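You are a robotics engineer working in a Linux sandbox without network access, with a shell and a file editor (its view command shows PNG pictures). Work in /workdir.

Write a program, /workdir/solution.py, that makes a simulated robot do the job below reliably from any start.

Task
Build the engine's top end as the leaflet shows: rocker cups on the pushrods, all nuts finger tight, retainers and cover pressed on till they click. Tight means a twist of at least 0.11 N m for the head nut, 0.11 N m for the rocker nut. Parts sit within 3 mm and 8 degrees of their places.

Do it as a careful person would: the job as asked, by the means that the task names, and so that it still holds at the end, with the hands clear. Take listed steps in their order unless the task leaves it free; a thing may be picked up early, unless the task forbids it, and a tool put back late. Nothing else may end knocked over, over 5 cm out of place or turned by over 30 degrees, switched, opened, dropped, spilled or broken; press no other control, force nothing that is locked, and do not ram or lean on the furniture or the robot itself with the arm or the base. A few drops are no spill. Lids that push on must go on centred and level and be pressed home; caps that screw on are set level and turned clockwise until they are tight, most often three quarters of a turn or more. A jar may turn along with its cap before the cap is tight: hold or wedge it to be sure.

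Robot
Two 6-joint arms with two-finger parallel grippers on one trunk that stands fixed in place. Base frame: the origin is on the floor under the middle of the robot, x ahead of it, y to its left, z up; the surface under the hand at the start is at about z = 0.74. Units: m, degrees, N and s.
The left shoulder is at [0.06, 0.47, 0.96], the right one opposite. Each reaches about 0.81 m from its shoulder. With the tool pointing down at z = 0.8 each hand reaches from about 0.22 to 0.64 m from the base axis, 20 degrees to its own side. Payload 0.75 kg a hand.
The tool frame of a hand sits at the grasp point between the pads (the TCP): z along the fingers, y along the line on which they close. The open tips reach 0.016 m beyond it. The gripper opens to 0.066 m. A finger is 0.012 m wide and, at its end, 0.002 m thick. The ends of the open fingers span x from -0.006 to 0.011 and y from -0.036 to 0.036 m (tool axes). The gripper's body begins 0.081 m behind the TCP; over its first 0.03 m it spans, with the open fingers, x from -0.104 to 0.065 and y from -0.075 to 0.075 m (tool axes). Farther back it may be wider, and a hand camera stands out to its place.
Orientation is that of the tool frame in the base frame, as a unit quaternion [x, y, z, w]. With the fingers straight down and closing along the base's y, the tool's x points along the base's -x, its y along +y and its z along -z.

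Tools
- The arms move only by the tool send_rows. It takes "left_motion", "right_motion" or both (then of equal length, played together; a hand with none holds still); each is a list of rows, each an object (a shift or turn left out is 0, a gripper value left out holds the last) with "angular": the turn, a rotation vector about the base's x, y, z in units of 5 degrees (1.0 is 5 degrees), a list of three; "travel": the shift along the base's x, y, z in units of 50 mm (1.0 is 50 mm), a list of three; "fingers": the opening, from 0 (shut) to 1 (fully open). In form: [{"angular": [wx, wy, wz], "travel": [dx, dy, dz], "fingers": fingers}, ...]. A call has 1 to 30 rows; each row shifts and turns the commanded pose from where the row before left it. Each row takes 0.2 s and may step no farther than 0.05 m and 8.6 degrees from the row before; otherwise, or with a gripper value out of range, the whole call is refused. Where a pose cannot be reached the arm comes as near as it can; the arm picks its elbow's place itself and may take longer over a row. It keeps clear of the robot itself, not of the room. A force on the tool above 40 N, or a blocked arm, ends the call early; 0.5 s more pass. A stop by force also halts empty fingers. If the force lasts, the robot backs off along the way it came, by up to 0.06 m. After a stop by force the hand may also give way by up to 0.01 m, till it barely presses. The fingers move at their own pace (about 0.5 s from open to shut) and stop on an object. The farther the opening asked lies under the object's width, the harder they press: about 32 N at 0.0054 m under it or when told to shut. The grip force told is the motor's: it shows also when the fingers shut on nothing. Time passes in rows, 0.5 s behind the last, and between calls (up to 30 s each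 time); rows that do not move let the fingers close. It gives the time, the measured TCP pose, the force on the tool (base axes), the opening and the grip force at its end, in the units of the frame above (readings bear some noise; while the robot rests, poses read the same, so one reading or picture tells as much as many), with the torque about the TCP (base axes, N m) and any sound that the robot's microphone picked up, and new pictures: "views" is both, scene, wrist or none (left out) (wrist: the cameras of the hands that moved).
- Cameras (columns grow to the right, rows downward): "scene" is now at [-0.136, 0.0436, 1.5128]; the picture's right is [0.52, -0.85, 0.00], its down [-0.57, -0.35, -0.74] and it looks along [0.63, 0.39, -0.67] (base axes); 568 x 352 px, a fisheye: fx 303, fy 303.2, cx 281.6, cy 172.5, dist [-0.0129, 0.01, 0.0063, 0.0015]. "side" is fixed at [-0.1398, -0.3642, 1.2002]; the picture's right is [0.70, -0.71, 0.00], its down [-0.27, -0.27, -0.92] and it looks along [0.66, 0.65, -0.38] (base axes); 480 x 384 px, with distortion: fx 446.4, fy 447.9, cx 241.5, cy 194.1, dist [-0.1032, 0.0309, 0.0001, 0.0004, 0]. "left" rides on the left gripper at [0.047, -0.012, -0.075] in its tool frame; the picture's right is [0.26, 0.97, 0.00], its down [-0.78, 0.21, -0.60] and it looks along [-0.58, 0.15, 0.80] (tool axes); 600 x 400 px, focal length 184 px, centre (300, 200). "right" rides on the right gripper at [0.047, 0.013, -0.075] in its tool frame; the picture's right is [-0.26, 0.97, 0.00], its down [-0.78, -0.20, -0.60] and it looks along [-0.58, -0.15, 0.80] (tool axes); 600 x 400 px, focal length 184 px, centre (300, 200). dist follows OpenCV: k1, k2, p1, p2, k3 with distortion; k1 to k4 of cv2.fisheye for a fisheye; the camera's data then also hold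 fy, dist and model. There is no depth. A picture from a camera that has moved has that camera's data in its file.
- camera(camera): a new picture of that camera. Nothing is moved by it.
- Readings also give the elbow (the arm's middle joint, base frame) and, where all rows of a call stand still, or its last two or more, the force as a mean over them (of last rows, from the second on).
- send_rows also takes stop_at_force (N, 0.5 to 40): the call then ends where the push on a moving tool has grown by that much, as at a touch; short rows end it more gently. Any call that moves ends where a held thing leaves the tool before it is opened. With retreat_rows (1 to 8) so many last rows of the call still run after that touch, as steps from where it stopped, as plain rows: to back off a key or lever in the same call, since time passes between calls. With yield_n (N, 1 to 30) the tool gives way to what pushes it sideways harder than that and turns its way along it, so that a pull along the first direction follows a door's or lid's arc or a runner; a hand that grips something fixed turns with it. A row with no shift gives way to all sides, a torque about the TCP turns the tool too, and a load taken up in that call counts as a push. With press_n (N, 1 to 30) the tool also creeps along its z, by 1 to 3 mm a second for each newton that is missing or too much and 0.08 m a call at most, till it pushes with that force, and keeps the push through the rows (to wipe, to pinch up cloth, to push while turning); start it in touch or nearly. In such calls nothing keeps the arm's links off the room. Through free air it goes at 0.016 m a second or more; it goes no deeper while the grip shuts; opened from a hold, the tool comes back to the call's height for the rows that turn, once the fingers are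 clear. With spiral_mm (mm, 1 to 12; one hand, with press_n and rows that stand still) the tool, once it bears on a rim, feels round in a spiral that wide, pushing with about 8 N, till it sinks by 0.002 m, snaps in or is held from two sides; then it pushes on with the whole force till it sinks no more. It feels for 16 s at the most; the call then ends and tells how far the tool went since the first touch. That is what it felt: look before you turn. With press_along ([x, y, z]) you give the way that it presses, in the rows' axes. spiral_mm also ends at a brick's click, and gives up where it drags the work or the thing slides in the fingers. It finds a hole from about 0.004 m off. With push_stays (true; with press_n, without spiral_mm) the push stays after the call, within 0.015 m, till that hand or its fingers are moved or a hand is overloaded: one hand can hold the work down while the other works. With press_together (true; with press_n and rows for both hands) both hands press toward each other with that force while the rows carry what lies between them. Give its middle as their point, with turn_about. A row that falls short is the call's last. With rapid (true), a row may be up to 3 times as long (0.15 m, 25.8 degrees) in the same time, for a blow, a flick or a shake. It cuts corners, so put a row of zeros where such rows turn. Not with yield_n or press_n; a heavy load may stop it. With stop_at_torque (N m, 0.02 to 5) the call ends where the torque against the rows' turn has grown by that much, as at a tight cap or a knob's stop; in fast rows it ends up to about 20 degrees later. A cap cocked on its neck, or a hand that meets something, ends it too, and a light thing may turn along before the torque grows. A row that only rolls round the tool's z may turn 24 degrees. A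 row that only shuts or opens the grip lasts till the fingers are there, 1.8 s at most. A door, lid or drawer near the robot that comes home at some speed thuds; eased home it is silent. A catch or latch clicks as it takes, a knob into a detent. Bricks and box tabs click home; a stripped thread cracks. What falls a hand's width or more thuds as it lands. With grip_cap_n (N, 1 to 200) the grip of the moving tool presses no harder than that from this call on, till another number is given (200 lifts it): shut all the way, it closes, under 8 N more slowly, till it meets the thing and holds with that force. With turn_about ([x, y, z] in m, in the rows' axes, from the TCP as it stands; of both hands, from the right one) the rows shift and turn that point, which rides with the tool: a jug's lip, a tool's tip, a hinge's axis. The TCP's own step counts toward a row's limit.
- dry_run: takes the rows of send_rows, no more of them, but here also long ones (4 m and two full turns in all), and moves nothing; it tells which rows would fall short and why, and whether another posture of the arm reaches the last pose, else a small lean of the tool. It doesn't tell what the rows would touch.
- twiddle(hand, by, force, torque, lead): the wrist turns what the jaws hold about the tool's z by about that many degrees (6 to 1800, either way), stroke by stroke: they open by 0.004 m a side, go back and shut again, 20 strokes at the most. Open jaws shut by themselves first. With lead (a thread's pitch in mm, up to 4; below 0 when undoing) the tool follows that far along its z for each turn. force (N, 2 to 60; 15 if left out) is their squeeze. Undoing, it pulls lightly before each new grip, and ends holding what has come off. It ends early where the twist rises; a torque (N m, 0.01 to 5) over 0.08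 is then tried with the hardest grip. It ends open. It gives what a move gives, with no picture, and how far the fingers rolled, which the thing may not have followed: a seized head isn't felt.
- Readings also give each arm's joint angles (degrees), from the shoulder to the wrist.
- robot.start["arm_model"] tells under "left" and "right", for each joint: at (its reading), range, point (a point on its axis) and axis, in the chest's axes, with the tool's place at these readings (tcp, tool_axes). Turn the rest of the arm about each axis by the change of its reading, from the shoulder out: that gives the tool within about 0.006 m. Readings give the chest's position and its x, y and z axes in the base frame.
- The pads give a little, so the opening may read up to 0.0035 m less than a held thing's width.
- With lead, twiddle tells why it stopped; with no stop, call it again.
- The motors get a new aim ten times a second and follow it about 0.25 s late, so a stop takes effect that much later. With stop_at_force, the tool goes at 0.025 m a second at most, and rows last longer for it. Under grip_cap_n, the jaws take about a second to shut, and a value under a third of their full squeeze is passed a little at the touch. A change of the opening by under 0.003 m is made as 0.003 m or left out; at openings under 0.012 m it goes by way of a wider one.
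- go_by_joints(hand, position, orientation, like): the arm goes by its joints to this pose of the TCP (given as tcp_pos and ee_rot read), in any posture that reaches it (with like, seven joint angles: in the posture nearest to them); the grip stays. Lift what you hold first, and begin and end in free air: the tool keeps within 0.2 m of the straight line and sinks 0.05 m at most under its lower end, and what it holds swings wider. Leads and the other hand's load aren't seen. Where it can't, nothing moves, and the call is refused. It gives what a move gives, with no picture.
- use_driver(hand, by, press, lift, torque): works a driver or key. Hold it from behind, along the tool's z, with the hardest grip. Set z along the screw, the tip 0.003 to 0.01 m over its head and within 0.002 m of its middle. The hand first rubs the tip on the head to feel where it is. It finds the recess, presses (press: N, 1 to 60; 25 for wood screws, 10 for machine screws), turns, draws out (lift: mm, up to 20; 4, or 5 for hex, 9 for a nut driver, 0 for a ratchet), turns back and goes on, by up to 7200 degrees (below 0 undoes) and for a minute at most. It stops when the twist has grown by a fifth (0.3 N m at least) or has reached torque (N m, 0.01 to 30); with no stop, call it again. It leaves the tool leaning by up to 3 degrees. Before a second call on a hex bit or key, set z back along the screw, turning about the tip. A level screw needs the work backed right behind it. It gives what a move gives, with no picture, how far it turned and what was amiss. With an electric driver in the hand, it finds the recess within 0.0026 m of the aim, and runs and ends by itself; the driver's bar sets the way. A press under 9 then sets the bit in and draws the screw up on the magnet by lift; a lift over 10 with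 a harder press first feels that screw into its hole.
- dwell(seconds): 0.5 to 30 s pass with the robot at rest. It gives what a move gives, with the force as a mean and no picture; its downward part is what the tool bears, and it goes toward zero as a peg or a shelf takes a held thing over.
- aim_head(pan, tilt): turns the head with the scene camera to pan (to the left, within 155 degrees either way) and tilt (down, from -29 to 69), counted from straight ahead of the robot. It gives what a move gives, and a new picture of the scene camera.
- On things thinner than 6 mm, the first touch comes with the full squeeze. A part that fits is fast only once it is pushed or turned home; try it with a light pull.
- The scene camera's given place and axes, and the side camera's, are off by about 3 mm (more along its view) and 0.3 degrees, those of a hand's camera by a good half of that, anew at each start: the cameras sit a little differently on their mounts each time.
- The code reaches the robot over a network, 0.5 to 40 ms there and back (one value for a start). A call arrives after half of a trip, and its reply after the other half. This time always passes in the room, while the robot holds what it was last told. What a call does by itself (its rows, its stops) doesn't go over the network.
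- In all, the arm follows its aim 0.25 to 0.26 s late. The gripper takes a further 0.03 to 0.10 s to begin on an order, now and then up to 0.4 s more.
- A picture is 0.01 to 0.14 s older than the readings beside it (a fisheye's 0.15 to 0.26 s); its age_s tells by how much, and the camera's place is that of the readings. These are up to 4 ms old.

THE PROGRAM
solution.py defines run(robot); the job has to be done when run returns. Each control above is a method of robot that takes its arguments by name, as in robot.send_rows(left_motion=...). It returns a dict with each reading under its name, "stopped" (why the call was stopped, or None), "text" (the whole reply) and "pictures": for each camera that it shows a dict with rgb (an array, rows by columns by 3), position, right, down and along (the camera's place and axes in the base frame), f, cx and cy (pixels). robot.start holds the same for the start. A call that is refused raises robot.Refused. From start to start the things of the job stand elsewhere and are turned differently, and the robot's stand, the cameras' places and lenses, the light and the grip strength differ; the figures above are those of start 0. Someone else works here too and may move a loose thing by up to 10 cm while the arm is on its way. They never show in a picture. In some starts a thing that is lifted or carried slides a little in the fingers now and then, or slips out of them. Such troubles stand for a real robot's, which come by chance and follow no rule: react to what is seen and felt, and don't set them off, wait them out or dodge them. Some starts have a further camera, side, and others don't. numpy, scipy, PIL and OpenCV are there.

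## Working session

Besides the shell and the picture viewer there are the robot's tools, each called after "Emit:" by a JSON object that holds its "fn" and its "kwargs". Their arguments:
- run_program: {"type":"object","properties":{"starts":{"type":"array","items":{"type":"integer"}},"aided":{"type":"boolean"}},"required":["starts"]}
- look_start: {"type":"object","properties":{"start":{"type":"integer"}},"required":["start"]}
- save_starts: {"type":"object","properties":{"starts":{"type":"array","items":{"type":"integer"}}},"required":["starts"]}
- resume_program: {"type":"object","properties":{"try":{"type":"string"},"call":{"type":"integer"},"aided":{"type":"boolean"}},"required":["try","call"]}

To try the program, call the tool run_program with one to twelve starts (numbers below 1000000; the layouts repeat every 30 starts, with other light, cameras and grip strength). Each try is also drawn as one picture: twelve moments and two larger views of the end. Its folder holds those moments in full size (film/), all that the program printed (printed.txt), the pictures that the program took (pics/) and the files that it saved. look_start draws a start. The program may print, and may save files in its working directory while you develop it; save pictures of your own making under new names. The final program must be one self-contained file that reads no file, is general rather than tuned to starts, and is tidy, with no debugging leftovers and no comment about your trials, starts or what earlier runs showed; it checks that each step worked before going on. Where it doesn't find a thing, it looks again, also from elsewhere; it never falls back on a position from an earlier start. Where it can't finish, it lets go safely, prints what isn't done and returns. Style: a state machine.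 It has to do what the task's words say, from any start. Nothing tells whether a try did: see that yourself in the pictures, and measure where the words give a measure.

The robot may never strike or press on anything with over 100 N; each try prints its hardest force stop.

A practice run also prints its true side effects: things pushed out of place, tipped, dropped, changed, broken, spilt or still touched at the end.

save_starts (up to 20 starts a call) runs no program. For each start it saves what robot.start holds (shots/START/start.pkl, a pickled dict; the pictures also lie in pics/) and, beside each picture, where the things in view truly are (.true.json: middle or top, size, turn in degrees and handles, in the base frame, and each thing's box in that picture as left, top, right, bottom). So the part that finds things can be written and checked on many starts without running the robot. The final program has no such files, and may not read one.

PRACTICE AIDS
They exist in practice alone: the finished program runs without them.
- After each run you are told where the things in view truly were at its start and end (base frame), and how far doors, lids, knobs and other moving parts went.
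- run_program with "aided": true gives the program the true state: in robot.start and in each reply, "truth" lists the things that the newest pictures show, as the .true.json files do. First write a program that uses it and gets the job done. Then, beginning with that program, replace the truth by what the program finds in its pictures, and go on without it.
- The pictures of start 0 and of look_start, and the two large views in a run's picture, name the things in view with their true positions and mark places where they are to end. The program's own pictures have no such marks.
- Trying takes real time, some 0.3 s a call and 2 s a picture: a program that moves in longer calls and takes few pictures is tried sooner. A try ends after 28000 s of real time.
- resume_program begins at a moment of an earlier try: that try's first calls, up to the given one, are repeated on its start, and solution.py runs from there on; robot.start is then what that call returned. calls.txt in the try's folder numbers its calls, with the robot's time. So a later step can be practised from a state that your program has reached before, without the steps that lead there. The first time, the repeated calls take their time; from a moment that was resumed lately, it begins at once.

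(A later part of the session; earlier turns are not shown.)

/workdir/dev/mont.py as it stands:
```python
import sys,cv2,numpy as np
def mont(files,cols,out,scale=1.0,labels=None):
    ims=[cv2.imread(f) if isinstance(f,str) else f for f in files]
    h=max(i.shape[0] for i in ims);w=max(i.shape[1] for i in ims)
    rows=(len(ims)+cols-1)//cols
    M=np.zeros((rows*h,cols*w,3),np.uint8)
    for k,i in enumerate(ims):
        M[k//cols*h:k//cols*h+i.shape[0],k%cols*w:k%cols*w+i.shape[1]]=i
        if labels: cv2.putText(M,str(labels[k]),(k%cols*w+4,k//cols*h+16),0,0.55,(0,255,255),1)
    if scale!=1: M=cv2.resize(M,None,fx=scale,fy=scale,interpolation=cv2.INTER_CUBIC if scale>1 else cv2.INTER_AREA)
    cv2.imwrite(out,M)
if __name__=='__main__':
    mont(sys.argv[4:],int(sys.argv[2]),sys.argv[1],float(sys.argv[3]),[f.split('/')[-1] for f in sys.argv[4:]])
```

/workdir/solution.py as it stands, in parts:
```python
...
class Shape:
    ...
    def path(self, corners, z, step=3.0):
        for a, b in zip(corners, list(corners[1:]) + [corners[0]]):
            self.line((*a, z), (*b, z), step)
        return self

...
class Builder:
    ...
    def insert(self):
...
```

View /workdir/tmp/m.png

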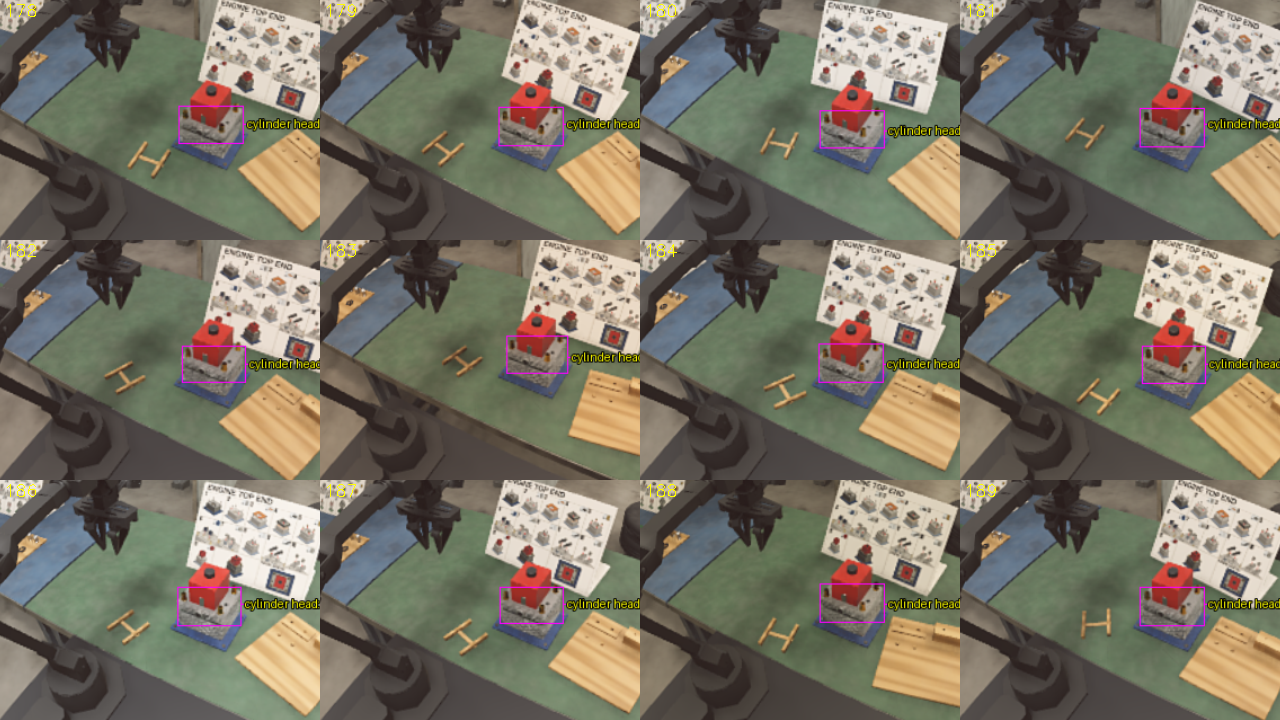

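```bash
cd /workdir; for k in "no way to grip the head" "retainer has swung" "does not sit on its stud"; do echo "$k: $(grep -l "$k" runs/0[6-8]*/printed.txt | sed 's/runs.//;s/.printed.txt//' | tr '\n' ' ')"; done; ls -d runs/0[67]* | sed 's/_start.*//' | uniq -c | awk '$1>=8' | tr '\n' ' '; grep -n -i "no way to grip the head" runs/0[5-8]*/log.txt | head; sed -n '50,75p' runs/087_start182/calls.txt | tr '\n' ';'
```

```text
no way to grip the head: 072_start127 077_start174 087_start182 
retainer has swung: 072_start130 087_start182 087_start184 
does not sit on its stud: 072_start131 077_start166 087_start178 
     12 runs/072      12 runs/073      12 runs/077       8 runs/078 runs/050_start84/log.txt:83:!! approach: there is no way to grip the head as it seems to lie
runs/050_start84/log.txt:91:!! approach: there is no way to grip the head as it seems to lie
runs/050_start84/log.txt:99:!! approach: there is no way to grip the head as it seems to lie
runs/050_start84/log.txt:107:!! approach: there is no way to grip the head as it seems to lie
runs/050_start84/log.txt:115:!! approach: there is no way to grip the head as it seems to lie
runs/050_start84/log.txt:123:!! approach: there is no way to grip the head as it seems to lie
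runs/050_start84/log.txt:131:!! approach: there is no way to grip the head as it seems to lie
runs/050_start84/log.txt:139:!! approach: there is no way to grip the head as it seems to lie
runs/050_start84/log.txt:147:!! approach: there is no way to grip the head as it seems to lie
runs/050_start84/log.txt:155:!! approach: there is no way to grip the head as it seems to lie
50 135.4 s send_rows;51 137.7 s send_rows;52 142.7 s send_rows;53 145.2 s send_rows;54 146.7 s send_rows;55 148.6 s send_rows;56 150.7 s send_rows;57 152.6 s send_rows;58 154.5 s send_rows;59 156.0 s send_rows;60 157.3 s send_rows;61 159.3 s send_rows;62 164.7 s send_rows;63 176.4 s send_rows;64 193.4 s send_rows;65 195.5 s send_rows;66 199.6 s send_rows;67 201.2 s send_rows;68 203.5 s send_rows;69 209.8 s send_rows;70 212.9 s send_rows;71 215.6 s send_rows;72 217.2 s send_rows;73 218.7 s send_rows;74 220.6 s send_rows;75 222.8 s send_rows;
```

Emit:
{"fn": "run_program", "kwargs": {"starts": [190,191,192,193,194,195,196,197,198,199,200,201]}}

```text
start 190: the program ran to its end; ended at 1426 s after 591 calls; force stops 0; side effects: none; picture: runs/088_start190/film.png
truly, at the start (base frame, m): locating dowel middle [0.576, 0.115, 0.76], turned -99.0 degrees; locating dowel middle [0.568, 0.066, 0.76], turned -99.0 degrees; copper head gasket middle [0.326, 0.508, 0.755], turned -66.0 degrees; cylinder head middle [0.514, 0.572, 0.784], turned -114.0 degrees; valve spring middle [0.517, 0.124, 0.761], turned -99.0 degrees; engine pushrod middle [0.557, -0.004, 0.805], turned -99.0 degrees; rocker arm middle [0.472, 0.02, 0.757], turned -99.0 degrees; valve spring middle [0.509, 0.075, 0.761], turned -99.0 degrees; engine pushrod middle [0.549, -0.058, 0.805], turned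 -99.0 degrees; rocker arm middle [0.465, -0.024, 0.757], turned -99.0 degrees; head nut middle [0.398, 0.143, 0.761], turned -99.0 degrees; head nut middle [0.389, 0.086, 0.761], turned -99.0 degrees; head nut middle [0.38, 0.028, 0.761], turned -99.0 degrees; head nut middle [0.371, -0.029, 0.761], turned -99.0 degrees; spring retainer middle [0.457, 0.134, 0.754], turned -99.0 degrees; rocker nut middle [0.486, -0.07, 0.757], turned -99.0 degrees
truly, at the end (base frame, m): locating dowel middle [0.445, 0.394, 0.824], turned -78.0 degrees; locating dowel middle [0.445, 0.286, 0.824], turned -69.0 degrees; copper head gasket middle [0.455, 0.34, 0.823], turned -90.0 degrees; cylinder head middle [0.452, 0.34, 0.868], turned -90.0 degrees; valve spring middle [0.431, 0.361, 0.871], turned -89.0 degrees; engine pushrod middle [0.481, 0.361, 0.841], turned -50.0 degrees; rocker arm middle [0.457, 0.361, 0.9], turned -94.0 degrees; valve spring middle [0.431, 0.318, 0.871], turned -60.0 degrees; engine pushrod middle [0.482, 0.319, 0.841], turned -172.0 degrees; rocker arm middle [0.457, 0.319, 0.9], turned -91.0 degrees; head nut middle [0.412, 0.394, 0.865], turned -92.0 degrees; head nut middle [0.498, 0.286, 0.865], turned -90.0 degrees; head nut middle [0.412, 0.286, 0.865], turned -125.0 degrees; head nut middle [0.498, 0.394, 0.865], turned -106.0 degrees; spring retainer middle [0.432, 0.361, 0.886], turned -70.0 degrees; rocker nut middle [0.456, 0.319, 0.912], turned -118.0 degrees
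The top end is built.

start 191: the program ran to its end; ended at 1474 s after 629 calls; force stops 0; side effects: none; picture: runs/088_start191/film.png
truly, at the start (base frame, m): locating dowel middle [0.573, 0.091, 0.76], turned -106.0 degrees; locating dowel middle [0.56, 0.042, 0.76], turned -106.0 degrees; copper head gasket middle [0.355, 0.565, 0.755], turned -94.0 degrees; cylinder head middle [0.525, 0.578, 0.784], turned -75.0 degrees; valve spring middle [0.515, 0.107, 0.761], turned -106.0 degrees; engine pushrod middle [0.541, -0.025, 0.805], turned -106.0 degrees; rocker arm middle [0.459, 0.008, 0.757], turned -106.0 degrees; valve spring middle [0.502, 0.059, 0.761], turned -106.0 degrees; engine pushrod middle [0.526, -0.078, 0.805], turned -106.0 degrees; rocker arm middle [0.446, -0.035, 0.757], turned -106.0 degrees; head nut middle [0.4, 0.139, 0.761], turned -106.0 degrees; head nut middle [0.384, 0.083, 0.761], turned -106.0 degrees; head nut middle [0.369, 0.027, 0.761], turned -106.0 degrees; head nut middle [0.353, -0.029, 0.761], turned -106.0 degrees; spring retainer middle [0.458, 0.123, 0.754], turned -106.0 degrees; rocker nut middle [0.462, -0.083, 0.757], turned -106.0 degrees
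truly, at the end (base frame, m): locating dowel middle [0.495, 0.394, 0.824], turned -80.0 degrees; locating dowel middle [0.495, 0.286, 0.824], turned -69.0 degrees; copper head gasket middle [0.505, 0.341, 0.823], turned -90.0 degrees; cylinder head middle [0.502, 0.341, 0.868], turned -90.0 degrees; valve spring middle [0.482, 0.361, 0.871], turned -89.0 degrees; engine pushrod middle [0.532, 0.362, 0.841], turned 169.0 degrees; rocker arm middle [0.507, 0.362, 0.9], turned -91.0 degrees; valve spring middle [0.482, 0.32, 0.871], turned -81.0 degrees; engine pushrod middle [0.532, 0.32, 0.841], turned 179.0 degrees; rocker arm middle [0.508, 0.319, 0.9], turned -91.0 degrees; head nut middle [0.462, 0.394, 0.865], turned -90.0 degrees; head nut middle [0.548, 0.286, 0.865], turned -91.0 degrees; head nut middle [0.462, 0.286, 0.865], turned -101.0 degrees; head nut middle [0.548, 0.394, 0.865], turned -88.0 degrees; spring retainer middle [0.482, 0.362, 0.886], turned -80.0 degrees; rocker nut middle [0.506, 0.32, 0.912], turned -101.0 degrees
The top end is built.

start 192: the program ran to its end; ended at 1341 s after 567 calls; force stops 0; side effects: none; picture: runs/088_start192/film.png
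truly, at the start (base frame, m): locating dowel middle [0.493, 0.163, 0.76], turned -97.0 degrees; locating dowel middle [0.487, 0.114, 0.76], turned -97.0 degrees; copper head gasket middle [0.242, 0.54, 0.755], turned -92.0 degrees; cylinder head middle [0.431, 0.635, 0.784], turned -98.0 degrees; valve spring middle [0.433, 0.17, 0.761], turned -97.0 degrees; engine pushrod middle [0.479, 0.044, 0.805], turned -97.0 degrees; rocker arm middle [0.392, 0.064, 0.757], turned -97.0 degrees; valve spring middle [0.428, 0.121, 0.761], turned -97.0 degrees; engine pushrod middle [0.473, -0.01, 0.805], turned -97.0 degrees; rocker arm middle [0.387, 0.02, 0.757], turned -97.0 degrees; head nut middle [0.314, 0.184, 0.761], turned -97.0 degrees; head nut middle [0.307, 0.127, 0.761], turned -97.0 degrees; head nut middle [0.301, 0.069, 0.761], turned -97.0 degrees; head nut middle [0.294, 0.012, 0.761], turned -97.0 degrees; spring retainer middle [0.374, 0.177, 0.754], turned -97.0 degrees; rocker nut middle [0.41, -0.025, 0.757], turned -97.0 degrees
truly, at the end (base frame, m): locating dowel middle [0.395, 0.444, 0.824], turned -72.0 degrees; locating dowel middle [0.395, 0.336, 0.824], turned -52.0 degrees; copper head gasket middle [0.405, 0.389, 0.823], turned -90.0 degrees; cylinder head middle [0.401, 0.391, 0.868], turned -90.0 degrees; valve spring middle [0.38, 0.411, 0.871], turned -80.0 degrees; engine pushrod middle [0.43, 0.412, 0.841], turned -52.0 degrees; rocker arm middle [0.406, 0.412, 0.9], turned -91.0 degrees; valve spring middle [0.381, 0.37, 0.871], turned -59.0 degrees; engine pushrod middle [0.43, 0.369, 0.841], turned -51.0 degrees; rocker arm middle [0.406, 0.37, 0.9], turned -91.0 degrees; head nut middle [0.362, 0.444, 0.865], turned -91.0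 degrees; head nut middle [0.448, 0.336, 0.865], turned -92.0 degrees; head nut middle [0.362, 0.336, 0.865], turned -103.0 degrees; head nut middle [0.448, 0.444, 0.865], turned -77.0 degrees; spring retainer middle [0.381, 0.412, 0.886], turned -60.0 degrees; rocker nut middle [0.405, 0.37, 0.912], turned -102.0 degrees
The top end is built.

start 193: the program ran to its end; ended at 1376 s after 566 calls; force stops 0; side effects: none; picture: runs/088_start193/film.png
truly, at the start (base frame, m): locating dowel middle [0.483, 0.206, 0.76], turned -88.0 degrees; locating dowel middle [0.484, 0.156, 0.76], turned -88.0 degrees; copper head gasket middle [0.326, 0.496, 0.755], turned -74.0 degrees; cylinder head middle [0.527, 0.561, 0.784], turned -75.0 degrees; valve spring middle [0.423, 0.204, 0.761], turned -88.0 degrees; engine pushrod middle [0.487, 0.086, 0.805], turned -88.0 degrees; rocker arm middle [0.399, 0.093, 0.757], turned -88.0 degrees; valve spring middle [0.425, 0.154, 0.761], turned -88.0 degrees; engine pushrod middle [0.489, 0.031, 0.805], turned -88.0 degrees; rocker arm middle [0.4, 0.048, 0.757], turned -88.0 degrees; head nut middle [0.303, 0.199, 0.761], turned -88.0 degrees; head nut middle [0.305, 0.141, 0.761], turned -88.0 degrees; head nut middle [0.307, 0.083, 0.761], turned -88.0 degrees; head nut middle [0.309, 0.026, 0.761], turned -88.0 degrees; spring retainer middle [0.363, 0.202, 0.754], turned -88.0 degrees; rocker nut middle [0.43, 0.007, 0.757], turned -88.0 degrees
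truly, at the end (base frame, m): locating dowel middle [0.445, 0.394, 0.824], turned -12.0 degrees; locating dowel middle [0.445, 0.286, 0.824], turned -37.0 degrees; copper head gasket middle [0.455, 0.34, 0.823], turned -90.0 degrees; cylinder head middle [0.451, 0.34, 0.868], turned -91.0 degrees; valve spring middle [0.432, 0.362, 0.871], turned -171.0 degrees; engine pushrod middle [0.482, 0.361, 0.841], turned -70.0 degrees; rocker arm middle [0.457, 0.361, 0.9], turned -92.0 degrees; valve spring middle [0.431, 0.319, 0.871], turned -72.0 degrees; engine pushrod middle [0.482, 0.319, 0.841], turned -37.0 degrees; rocker arm middle [0.457, 0.319, 0.9], turned -91.0 degrees; head nut middle [0.412, 0.394, 0.865], turned -92.0 degrees; head nut middle [0.498, 0.286, 0.865], turned -92.0 degrees; head nut middle [0.412, 0.286, 0.865], turned -109.0 degrees; head nut middle [0.498, 0.394, 0.865], turned -42.0 degrees; spring retainer middle [0.432, 0.361, 0.886], turned -16.0 degrees; rocker nut middle [0.455, 0.319, 0.912], turned -102.0 degrees
The top end is built.

start 194: the program ran to its end; ended at 1402 s after 604 calls; force stops 0; side effects: none; picture: runs/088_start194/film.png
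truly, at the start (base frame, m): locating dowel middle [0.518, 0.158, 0.76], turned -89.0 degrees; locating dowel middle [0.518, 0.108, 0.76], turned -89.0 degrees; copper head gasket middle [0.383, 0.55, 0.755], turned -68.0 degrees; cylinder head middle [0.555, 0.559, 0.784], turned -97.0 degrees; valve spring middle [0.458, 0.157, 0.761], turned -89.0 degrees; engine pushrod middle [0.519, 0.038, 0.805], turned -89.0 degrees; rocker arm middle [0.431, 0.047, 0.757], turned -89.0 degrees; valve spring middle [0.458, 0.107, 0.761], turned -89.0 degrees; engine pushrod middle [0.52, -0.017, 0.805], turned -89.0 degrees; rocker arm middle [0.431, 0.002, 0.757], turned -89.0 degrees; head nut middle [0.338, 0.156, 0.761], turned -89.0 degrees; head nut middle [0.339, 0.098, 0.761], turned -89.0 degrees; head nut middle [0.339, 0.04, 0.761], turned -89.0 degrees; head nut middle [0.34, -0.018, 0.761], turned -89.0 degrees; spring retainer middle [0.398, 0.156, 0.754], turned -89.0 degrees; rocker nut middle [0.46, -0.04, 0.757], turned -89.0 degrees
truly, at the end (base frame, m): locating dowel middle [0.445, 0.394, 0.824], turned -70.0 degrees; locating dowel middle [0.445, 0.286, 0.824], turned -50.0 degrees; copper head gasket middle [0.455, 0.34, 0.823], turned -90.0 degrees; cylinder head middle [0.451, 0.34, 0.868], turned -90.0 degrees; valve spring middle [0.431, 0.361, 0.871], turned -49.0 degrees; engine pushrod middle [0.482, 0.361, 0.841], turned -39.0 degrees; rocker arm middle [0.457, 0.361, 0.9], turned -91.0 degrees; valve spring middle [0.432, 0.319, 0.871], turned -46.0 degrees; engine pushrod middle [0.482, 0.319, 0.841], turned -39.0 degrees; rocker arm middle [0.457, 0.319, 0.9], turned -92.0 degrees; head nut middle [0.412, 0.394, 0.865], turned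 -88.0 degrees; head nut middle [0.498, 0.286, 0.865], turned -93.0 degrees; head nut middle [0.412, 0.286, 0.865], turned -111.0 degrees; head nut middle [0.498, 0.394, 0.865], turned -24.0 degrees; spring retainer middle [0.431, 0.361, 0.886], turned -52.0 degrees; rocker nut middle [0.455, 0.319, 0.912], turned -101.0 degrees
The top end is built.

start 195: the program ran to its end; ended at 1377 s after 595 calls; force stops 0; side effects: none; picture: runs/088_start195/film.png
truly, at the start (base frame, m): locating dowel middle [0.531, 0.151, 0.76], turned -86.0 degrees; locating dowel middle [0.534, 0.101, 0.76], turned -86.0 degrees; copper head gasket middle [0.313, 0.544, 0.755], turned -74.0 degrees; cylinder head middle [0.538, 0.57, 0.784], turned -88.0 degrees; valve spring middle [0.471, 0.147, 0.761], turned -86.0 degrees; engine pushrod middle [0.539, 0.031, 0.805], turned -86.0 degrees; rocker arm middle [0.45, 0.035, 0.757], turned -86.0 degrees; valve spring middle [0.474, 0.097, 0.761], turned -86.0 degrees; engine pushrod middle [0.542, -0.024, 0.805], turned -86.0 degrees; rocker arm middle [0.453, -0.01, 0.757], turned -86.0 degrees; head nut middle [0.351, 0.139, 0.761], turned -86.0 degrees; head nut middle [0.355, 0.081, 0.761], turned -86.0 degrees; head nut middle [0.359, 0.023, 0.761], turned -86.0 degrees; head nut middle [0.362, -0.035, 0.761], turned -86.0 degrees; spring retainer middle [0.411, 0.143, 0.754], turned -86.0 degrees; rocker nut middle [0.484, -0.05, 0.757], turned -86.0 degrees
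truly, at the end (base frame, m): locating dowel middle [0.445, 0.394, 0.824], turned -80.0 degrees; locating dowel middle [0.445, 0.286, 0.824], turned -56.0 degrees; copper head gasket middle [0.456, 0.339, 0.823], turned -90.0 degrees; cylinder head middle [0.452, 0.339, 0.868], turned -90.0 degrees; valve spring middle [0.432, 0.36, 0.871], turned -50.0 degrees; engine pushrod middle [0.481, 0.36, 0.841], turned -40.0 degrees; rocker arm middle [0.457, 0.36, 0.9], turned -91.0 degrees; valve spring middle [0.432, 0.318, 0.871], turned -60.0 degrees; engine pushrod middle [0.482, 0.318, 0.841], turned -169.0 degrees; rocker arm middle [0.458, 0.317, 0.9], turned -91.0 degrees; head nut middle [0.412, 0.394, 0.865], turned -91.0 degrees; head nut middle [0.498, 0.286, 0.865], turned -94.0 degrees; head nut middle [0.412, 0.286, 0.865], turned -101.0 degrees; head nut middle [0.498, 0.394, 0.865], turned -29.0 degrees; spring retainer middle [0.432, 0.36, 0.886], turned -60.0 degrees; rocker nut middle [0.456, 0.318, 0.912], turned -102.0 degrees
The top end is built.

start 196: the program ran to its end; ended at 1332 s after 558 calls; force stops 0; side effects: none; picture: runs/088_start196/film.png
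truly, at the start (base frame, m): locating dowel middle [0.559, 0.13, 0.76], turned -105.0 degrees; locating dowel middle [0.546, 0.082, 0.76], turned -105.0 degrees; copper head gasket middle [0.305, 0.578, 0.755], turned -102.0 degrees; cylinder head middle [0.511, 0.569, 0.784], turned -99.0 degrees; valve spring middle [0.501, 0.145, 0.761], turned -105.0 degrees; engine pushrod middle [0.529, 0.014, 0.805], turned -105.0 degrees; rocker arm middle [0.446, 0.046, 0.757], turned -105.0 degrees; valve spring middle [0.488, 0.097, 0.761], turned -105.0 degrees; engine pushrod middle [0.515, -0.039, 0.805], turned -105.0 degrees; rocker arm middle [0.435, 0.002, 0.757], turned -105.0 degrees; head nut middle [0.385, 0.175, 0.761], turned -105.0 degrees; head nut middle [0.37, 0.119, 0.761], turned -105.0 degrees; head nut middle [0.355, 0.063, 0.761], turned -105.0 degrees; head nut middle [0.341, 0.007, 0.761], turned -105.0 degrees; spring retainer middle [0.443, 0.16, 0.754], turned -105.0 degrees; rocker nut middle [0.451, -0.046, 0.757], turned -105.0 degrees
truly, at the end (base frame, m): locating dowel middle [0.445, 0.394, 0.824], turned -95.0 degrees; locating dowel middle [0.445, 0.286, 0.824], turned -59.0 degrees; copper head gasket middle [0.456, 0.34, 0.823], turned -90.0 degrees; cylinder head middle [0.452, 0.339, 0.868], turned -90.0 degrees; valve spring middle [0.433, 0.361, 0.871], turned -90.0 degrees; engine pushrod middle [0.482, 0.361, 0.841], turned -60.0 degrees; rocker arm middle [0.458, 0.361, 0.9], turned -91.0 degrees; valve spring middle [0.431, 0.318, 0.871], turned -81.0 degrees; engine pushrod middle [0.482, 0.319, 0.841], turned 170.0 degrees; rocker arm middle [0.458, 0.318, 0.9], turned -92.0 degrees; head nut middle [0.412, 0.394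, 0.865], turned -32.0 degrees; head nut middle [0.498, 0.286, 0.865], turned -92.0 degrees; head nut middle [0.412, 0.286, 0.865], turned -108.0 degrees; head nut middle [0.498, 0.394, 0.865], turned -88.0 degrees; spring retainer middle [0.432, 0.361, 0.886], turned -76.0 degrees; rocker nut middle [0.456, 0.318, 0.912], turned -104.0 degrees
The top end is built.

start 197: the program ran to its end; ended at 1716 s after 763 calls; force stops 0; side effects: none; picture: runs/088_start197/film.png
truly, at the start (base frame, m): locating dowel middle [0.535, 0.171, 0.76], turned -102.0 degrees; locating dowel middle [0.525, 0.122, 0.76], turned -102.0 degrees; copper head gasket middle [0.309, 0.468, 0.755], turned -93.0 degrees; cylinder head middle [0.496, 0.524, 0.784], turned -117.0 degrees; valve spring middle [0.477, 0.183, 0.761], turned -102.0 degrees; engine pushrod middle [0.511, 0.053, 0.805], turned -102.0 degrees; rocker arm middle [0.426, 0.081, 0.757], turned -102.0 degrees; valve spring middle [0.466, 0.134, 0.761], turned -102.0 degrees; engine pushrod middle [0.499, -0.001, 0.805], turned -102.0 degrees; rocker arm middle [0.417, 0.037, 0.757], turned -102.0 degrees; head nut middle [0.359, 0.208, 0.761], turned -102.0 degrees; head nut middle [0.347, 0.151, 0.761], turned -102.0 degrees; head nut middle [0.335, 0.094, 0.761], turned -102.0 degrees; head nut middle [0.323, 0.037, 0.761], turned -102.0 degrees; spring retainer middle [0.418, 0.195, 0.754], turned -102.0 degrees; rocker nut middle [0.436, -0.01, 0.757], turned -102.0 degrees
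truly, at the end (base frame, m): locating dowel middle [0.445, 0.394, 0.824], turned -69.0 degrees; locating dowel middle [0.445, 0.286, 0.824], turned -50.0 degrees; copper head gasket middle [0.455, 0.339, 0.823], turned -90.0 degrees; cylinder head middle [0.45, 0.34, 0.868], turned -90.0 degrees; valve spring middle [0.431, 0.36, 0.871], turned -30.0 degrees; engine pushrod middle [0.48, 0.36, 0.841], turned -60.0 degrees; rocker arm middle [0.456, 0.361, 0.9], turned -92.0 degrees; valve spring middle [0.431, 0.318, 0.871], turned -70.0 degrees; engine pushrod middle [0.481, 0.318, 0.841], turned -59.0 degrees; rocker arm middle [0.457, 0.318, 0.9], turned -91.0 degrees; head nut middle [0.412, 0.394, 0.865], turned -178.0 degrees; head nut middle [0.498, 0.286, 0.865], turned -92.0 degrees; head nut middle [0.412, 0.286, 0.865], turned -111.0 degrees; head nut middle [0.498, 0.394, 0.865], turned -88.0 degrees; spring retainer middle [0.43, 0.361, 0.886], turned 166.0 degrees; rocker nut middle [0.454, 0.319, 0.912], turned -100.0 degrees
start_nut: the head nut does not sit on its stud
start_nut: the head nut does not sit on its stud
start_nut: the head nut does not sit on its stud
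The top end is built.

start 198: the program ran to its end; ended at 1355 s after 568 calls; force stops 0; side effects: none; picture: runs/088_start198/film.png
truly, at the start (base frame, m): locating dowel middle [0.514, 0.177, 0.76], turned -94.0 degrees; locating dowel middle [0.511, 0.127, 0.76], turned -94.0 degrees; copper head gasket middle [0.354, 0.516, 0.755], turned -96.0 degrees; cylinder head middle [0.522, 0.562, 0.784], turned -83.0 degrees; valve spring middle [0.454, 0.181, 0.761], turned -94.0 degrees; engine pushrod middle [0.507, 0.057, 0.805], turned -94.0 degrees; rocker arm middle [0.419, 0.073, 0.757], turned -94.0 degrees; valve spring middle [0.451, 0.131, 0.761], turned -94.0 degrees; engine pushrod middle [0.503, 0.002, 0.805], turned -94.0 degrees; rocker arm middle [0.416, 0.028, 0.757], turned -94.0 degrees; head nut middle [0.335, 0.188, 0.761], turned -94.0 degrees; head nut middle [0.331, 0.13, 0.761], turned -94.0 degrees; head nut middle [0.327, 0.072, 0.761], turned -94.0 degrees; head nut middle [0.324, 0.014, 0.761], turned -94.0 degrees; spring retainer middle [0.394, 0.184, 0.754], turned -94.0 degrees; rocker nut middle [0.442, -0.016, 0.757], turned -94.0 degrees
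truly, at the end (base frame, m): locating dowel middle [0.445, 0.394, 0.824], turned -86.0 degrees; locating dowel middle [0.445, 0.286, 0.824], turned -37.0 degrees; copper head gasket middle [0.456, 0.341, 0.823], turned -90.0 degrees; cylinder head middle [0.452, 0.339, 0.868], turned -90.0 degrees; valve spring middle [0.432, 0.36, 0.871], turned -19.0 degrees; engine pushrod middle [0.482, 0.36, 0.841], turned -51.0 degrees; rocker arm middle [0.457, 0.36, 0.9], turned -91.0 degrees; valve spring middle [0.432, 0.317, 0.871], turned -70.0 degrees; engine pushrod middle [0.481, 0.318, 0.841], turned -51.0 degrees; rocker arm middle [0.458, 0.318, 0.9], turned -90.0 degrees; head nut middle [0.412, 0.394, 0.865], turned -91.0 degrees; head nut middle [0.498, 0.286, 0.865], turned -93.0 degrees; head nut middle [0.412, 0.286, 0.865], turned -111.0 degrees; head nut middle [0.498, 0.394, 0.865], turned -89.0 degrees; spring retainer middle [0.432, 0.36, 0.886], turned -22.0 degrees; rocker nut middle [0.456, 0.318, 0.912], turned -96.0 degrees
The top end is built.

start 199: the program ran to its end; ended at 1462 s after 633 calls; force stops 0; side effects: none; picture: runs/088_start199/film.png
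truly, at the start (base frame, m): locating dowel middle [0.519, 0.131, 0.76], turned -113.0 degrees; locating dowel middle [0.499, 0.085, 0.76], turned -113.0 degrees; copper head gasket middle [0.307, 0.562, 0.755], turned -104.0 degrees; cylinder head middle [0.496, 0.571, 0.784], turned -72.0 degrees; valve spring middle [0.464, 0.154, 0.761], turned -113.0 degrees; engine pushrod middle [0.471, 0.02, 0.805], turned -113.0 degrees; rocker arm middle [0.394, 0.065, 0.757], turned -113.0 degrees; valve spring middle [0.444, 0.109, 0.761], turned -113.0 degrees; engine pushrod middle [0.449, -0.03, 0.805], turned -113.0 degrees; rocker arm middle [0.376, 0.023, 0.757], turned -113.0 degrees; head nut middle [0.354, 0.202, 0.761], turned -113.0 degrees; head nut middle [0.331, 0.149, 0.761], turned -113.0 degrees; head nut middle [0.308, 0.096, 0.761], turned -113.0 degrees; head nut middle [0.285, 0.042, 0.761], turned -113.0 degrees; spring retainer middle [0.409, 0.178, 0.754], turned -113.0 degrees; rocker nut middle [0.386, -0.026, 0.757], turned -113.0 degrees
truly, at the end (base frame, m): locating dowel middle [0.445, 0.394, 0.824], turned -90.0 degrees; locating dowel middle [0.445, 0.286, 0.824], turned -50.0 degrees; copper head gasket middle [0.454, 0.34, 0.823], turned -90.0 degrees; cylinder head middle [0.451, 0.341, 0.868], turned -90.0 degrees; valve spring middle [0.431, 0.361, 0.871], turned -87.0 degrees; engine pushrod middle [0.481, 0.361, 0.841], turned -68.0 degrees; rocker arm middle [0.456, 0.362, 0.9], turned -91.0 degrees; valve spring middle [0.431, 0.319, 0.871], turned -71.0 degrees; engine pushrod middle [0.481, 0.319, 0.841], turned -68.0 degrees; rocker arm middle [0.455, 0.32, 0.9], turned -91.0 degrees; head nut middle [0.412, 0.394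, 0.865], turned -148.0 degrees; head nut middle [0.498, 0.286, 0.865], turned -93.0 degrees; head nut middle [0.412, 0.286, 0.865], turned -108.0 degrees; head nut middle [0.498, 0.394, 0.865], turned -93.0 degrees; spring retainer middle [0.431, 0.362, 0.886], turned -125.0 degrees; rocker nut middle [0.454, 0.32, 0.912], turned -99.0 degrees
The top end is built.

start 200: the program ran to its end; ended at 1350 s after 549 calls; force stops 0; side effects: none; picture: runs/088_start200/film.png
truly, at the start (base frame, m): copper head gasket middle [0.324, 0.546, 0.755], turned -93.0 degrees; cylinder head middle [0.494, 0.546, 0.784], turned -107.0 degrees; valve spring middle [0.432, 0.17, 0.761], turned -102.0 degrees; engine pushrod middle [0.465, 0.04, 0.805], turned -102.0 degrees; rocker arm middle [0.381, 0.068, 0.757], turned -102.0 degrees; valve spring middle [0.421, 0.121, 0.761], turned -102.0 degrees; engine pushrod middle [0.453, -0.014, 0.805], turned -102.0 degrees; rocker arm middle [0.371, 0.024, 0.757], turned -102.0 degrees; head nut middle [0.314, 0.195, 0.761], turned -102.0 degrees; head nut middle [0.302, 0.139, 0.761], turned -102.0 degrees; head nut middle [0.29, 0.082, 0.761], turned -102.0 degrees; head nut middle [0.278, 0.025, 0.761], turned -102.0 degrees; spring retainer middle [0.373, 0.183, 0.754], turned -102.0 degrees; rocker nut middle [0.39, -0.023, 0.757], turned -102.0 degrees; spring retainer middle [0.363, 0.134, 0.754], turned -102.0 degrees; rocker nut middle [0.331, -0.01, 0.757], turned -102.0 degrees
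truly, at the end (base frame, m): locating dowel middle [0.445, 0.286, 0.824], turned -51.0 degrees; copper head gasket middle [0.454, 0.34, 0.823], turned -90.0 degrees; cylinder head middle [0.451, 0.34, 0.868], turned -90.0 degrees; valve spring middle [0.432, 0.36, 0.871], turned -100.0 degrees; engine pushrod middle [0.482, 0.361, 0.841], turned -70.0 degrees; rocker arm middle [0.457, 0.361, 0.9], turned -91.0 degrees; valve spring middle [0.431, 0.318, 0.871], turned -60.0 degrees; engine pushrod middle [0.481, 0.319, 0.841], turned -49.0 degrees; rocker arm middle [0.458, 0.318, 0.9], turned -90.0 degrees; head nut middle [0.412, 0.394, 0.865], turned -86.0 degrees; head nut middle [0.498, 0.286, 0.865], turned -91.0 degrees; head nut middle [0.412, 0.286, 0.865], turned -110.0 degrees; head nut middle [0.498, 0.394, 0.865], turned -85.0 degrees; spring retainer middle [0.431, 0.36, 0.886], turned -40.0 degrees; rocker nut middle [0.455, 0.319, 0.912], turned -101.0 degrees; spring retainer middle [0.431, 0.318, 0.886], turned -70.0 degrees
The top end is built.

start 201: the program ran to its end; ended at 1364 s after 595 calls; force stops 0; side effects: none; picture: runs/088_start201/film.png
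truly, at the start (base frame, m): locating dowel middle [0.5, 0.175, 0.76], turned -92.0 degrees; locating dowel middle [0.498, 0.125, 0.76], turned -92.0 degrees; copper head gasket middle [0.319, 0.517, 0.755], turned -104.0 degrees; cylinder head middle [0.471, 0.555, 0.784], turned -90.0 degrees; valve spring middle [0.44, 0.177, 0.761], turned -92.0 degrees; engine pushrod middle [0.495, 0.055, 0.805], turned -92.0 degrees; rocker arm middle [0.408, 0.068, 0.757], turned -92.0 degrees; valve spring middle [0.438, 0.127, 0.761], turned -92.0 degrees; engine pushrod middle [0.493, 0.0, 0.805], turned -92.0 degrees; rocker arm middle [0.406, 0.023, 0.757], turned -92.0 degrees; head nut middle [0.32, 0.182, 0.761], turned -92.0 degrees; head nut middle [0.318, 0.124, 0.761], turned -92.0 degrees; head nut middle [0.316, 0.066, 0.761], turned -92.0 degrees; head nut middle [0.314, 0.008, 0.761], turned -92.0 degrees; spring retainer middle [0.38, 0.179, 0.754], turned -92.0 degrees; rocker nut middle [0.433, -0.02, 0.757], turned -92.0 degrees
truly, at the end (base frame, m): locating dowel middle [0.445, 0.394, 0.824], turned -80.0 degrees; locating dowel middle [0.445, 0.286, 0.824], turned -59.0 degrees; copper head gasket middle [0.455, 0.34, 0.823], turned -90.0 degrees; cylinder head middle [0.452, 0.339, 0.868], turned -90.0 degrees; valve spring middle [0.432, 0.36, 0.871], turned -100.0 degrees; engine pushrod middle [0.482, 0.361, 0.841], turned -39.0 degrees; rocker arm middle [0.458, 0.36, 0.9], turned -91.0 degrees; valve spring middle [0.432, 0.318, 0.871], turned -69.0 degrees; engine pushrod middle [0.481, 0.318, 0.841], turned -50.0 degrees; rocker arm middle [0.458, 0.318, 0.9], turned -91.0 degrees; head nut middle [0.412, 0.394, 0.865], turned -91.0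 degrees; head nut middle [0.498, 0.286, 0.865], turned -96.0 degrees; head nut middle [0.412, 0.286, 0.865], turned -114.0 degrees; head nut middle [0.498, 0.394, 0.865], turned -86.0 degrees; spring retainer middle [0.432, 0.36, 0.886], turned -95.0 degrees; rocker nut middle [0.456, 0.318, 0.912], turned -103.0 degrees
The top end is built.
```

```bash
cd /workdir; python3 - <<'E'
import sys,glob,cv2; sys.path.insert(0,'dev')
from mont import mont
ds=sorted(glob.glob('runs/088_start*'))
mont([cv2.imread(d+'/film.png')[660:900,110:430] for d in ds],4,'tmp/m.png',1,[d[-3:] for d in ds])
E
cmp solution.py tmp/solution_v4.py && cmp solution.py runs/088_start201/solution.py && echo same; grep -h -v "is built" runs/08[78]*/printed.txt | sort | uniq -c
```

```text
same
      1 approach: there is no way to grip the head as it seems to lie
      1 carry: the head has left the fingers
      1 carry: the rocker has left the fingers
      2 insert: the retainer has swung round in the fingers
      4 start_nut: the head nut does not sit on its stud
```

View /workdir/tmp/m.png

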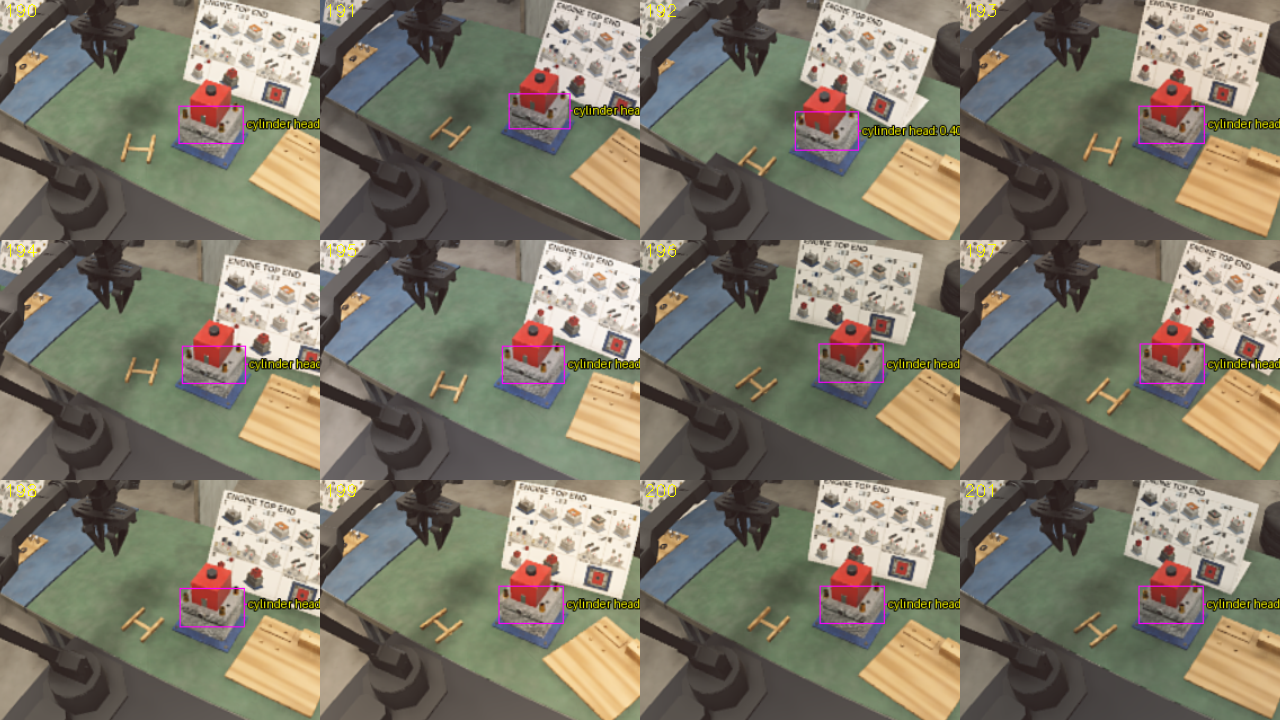

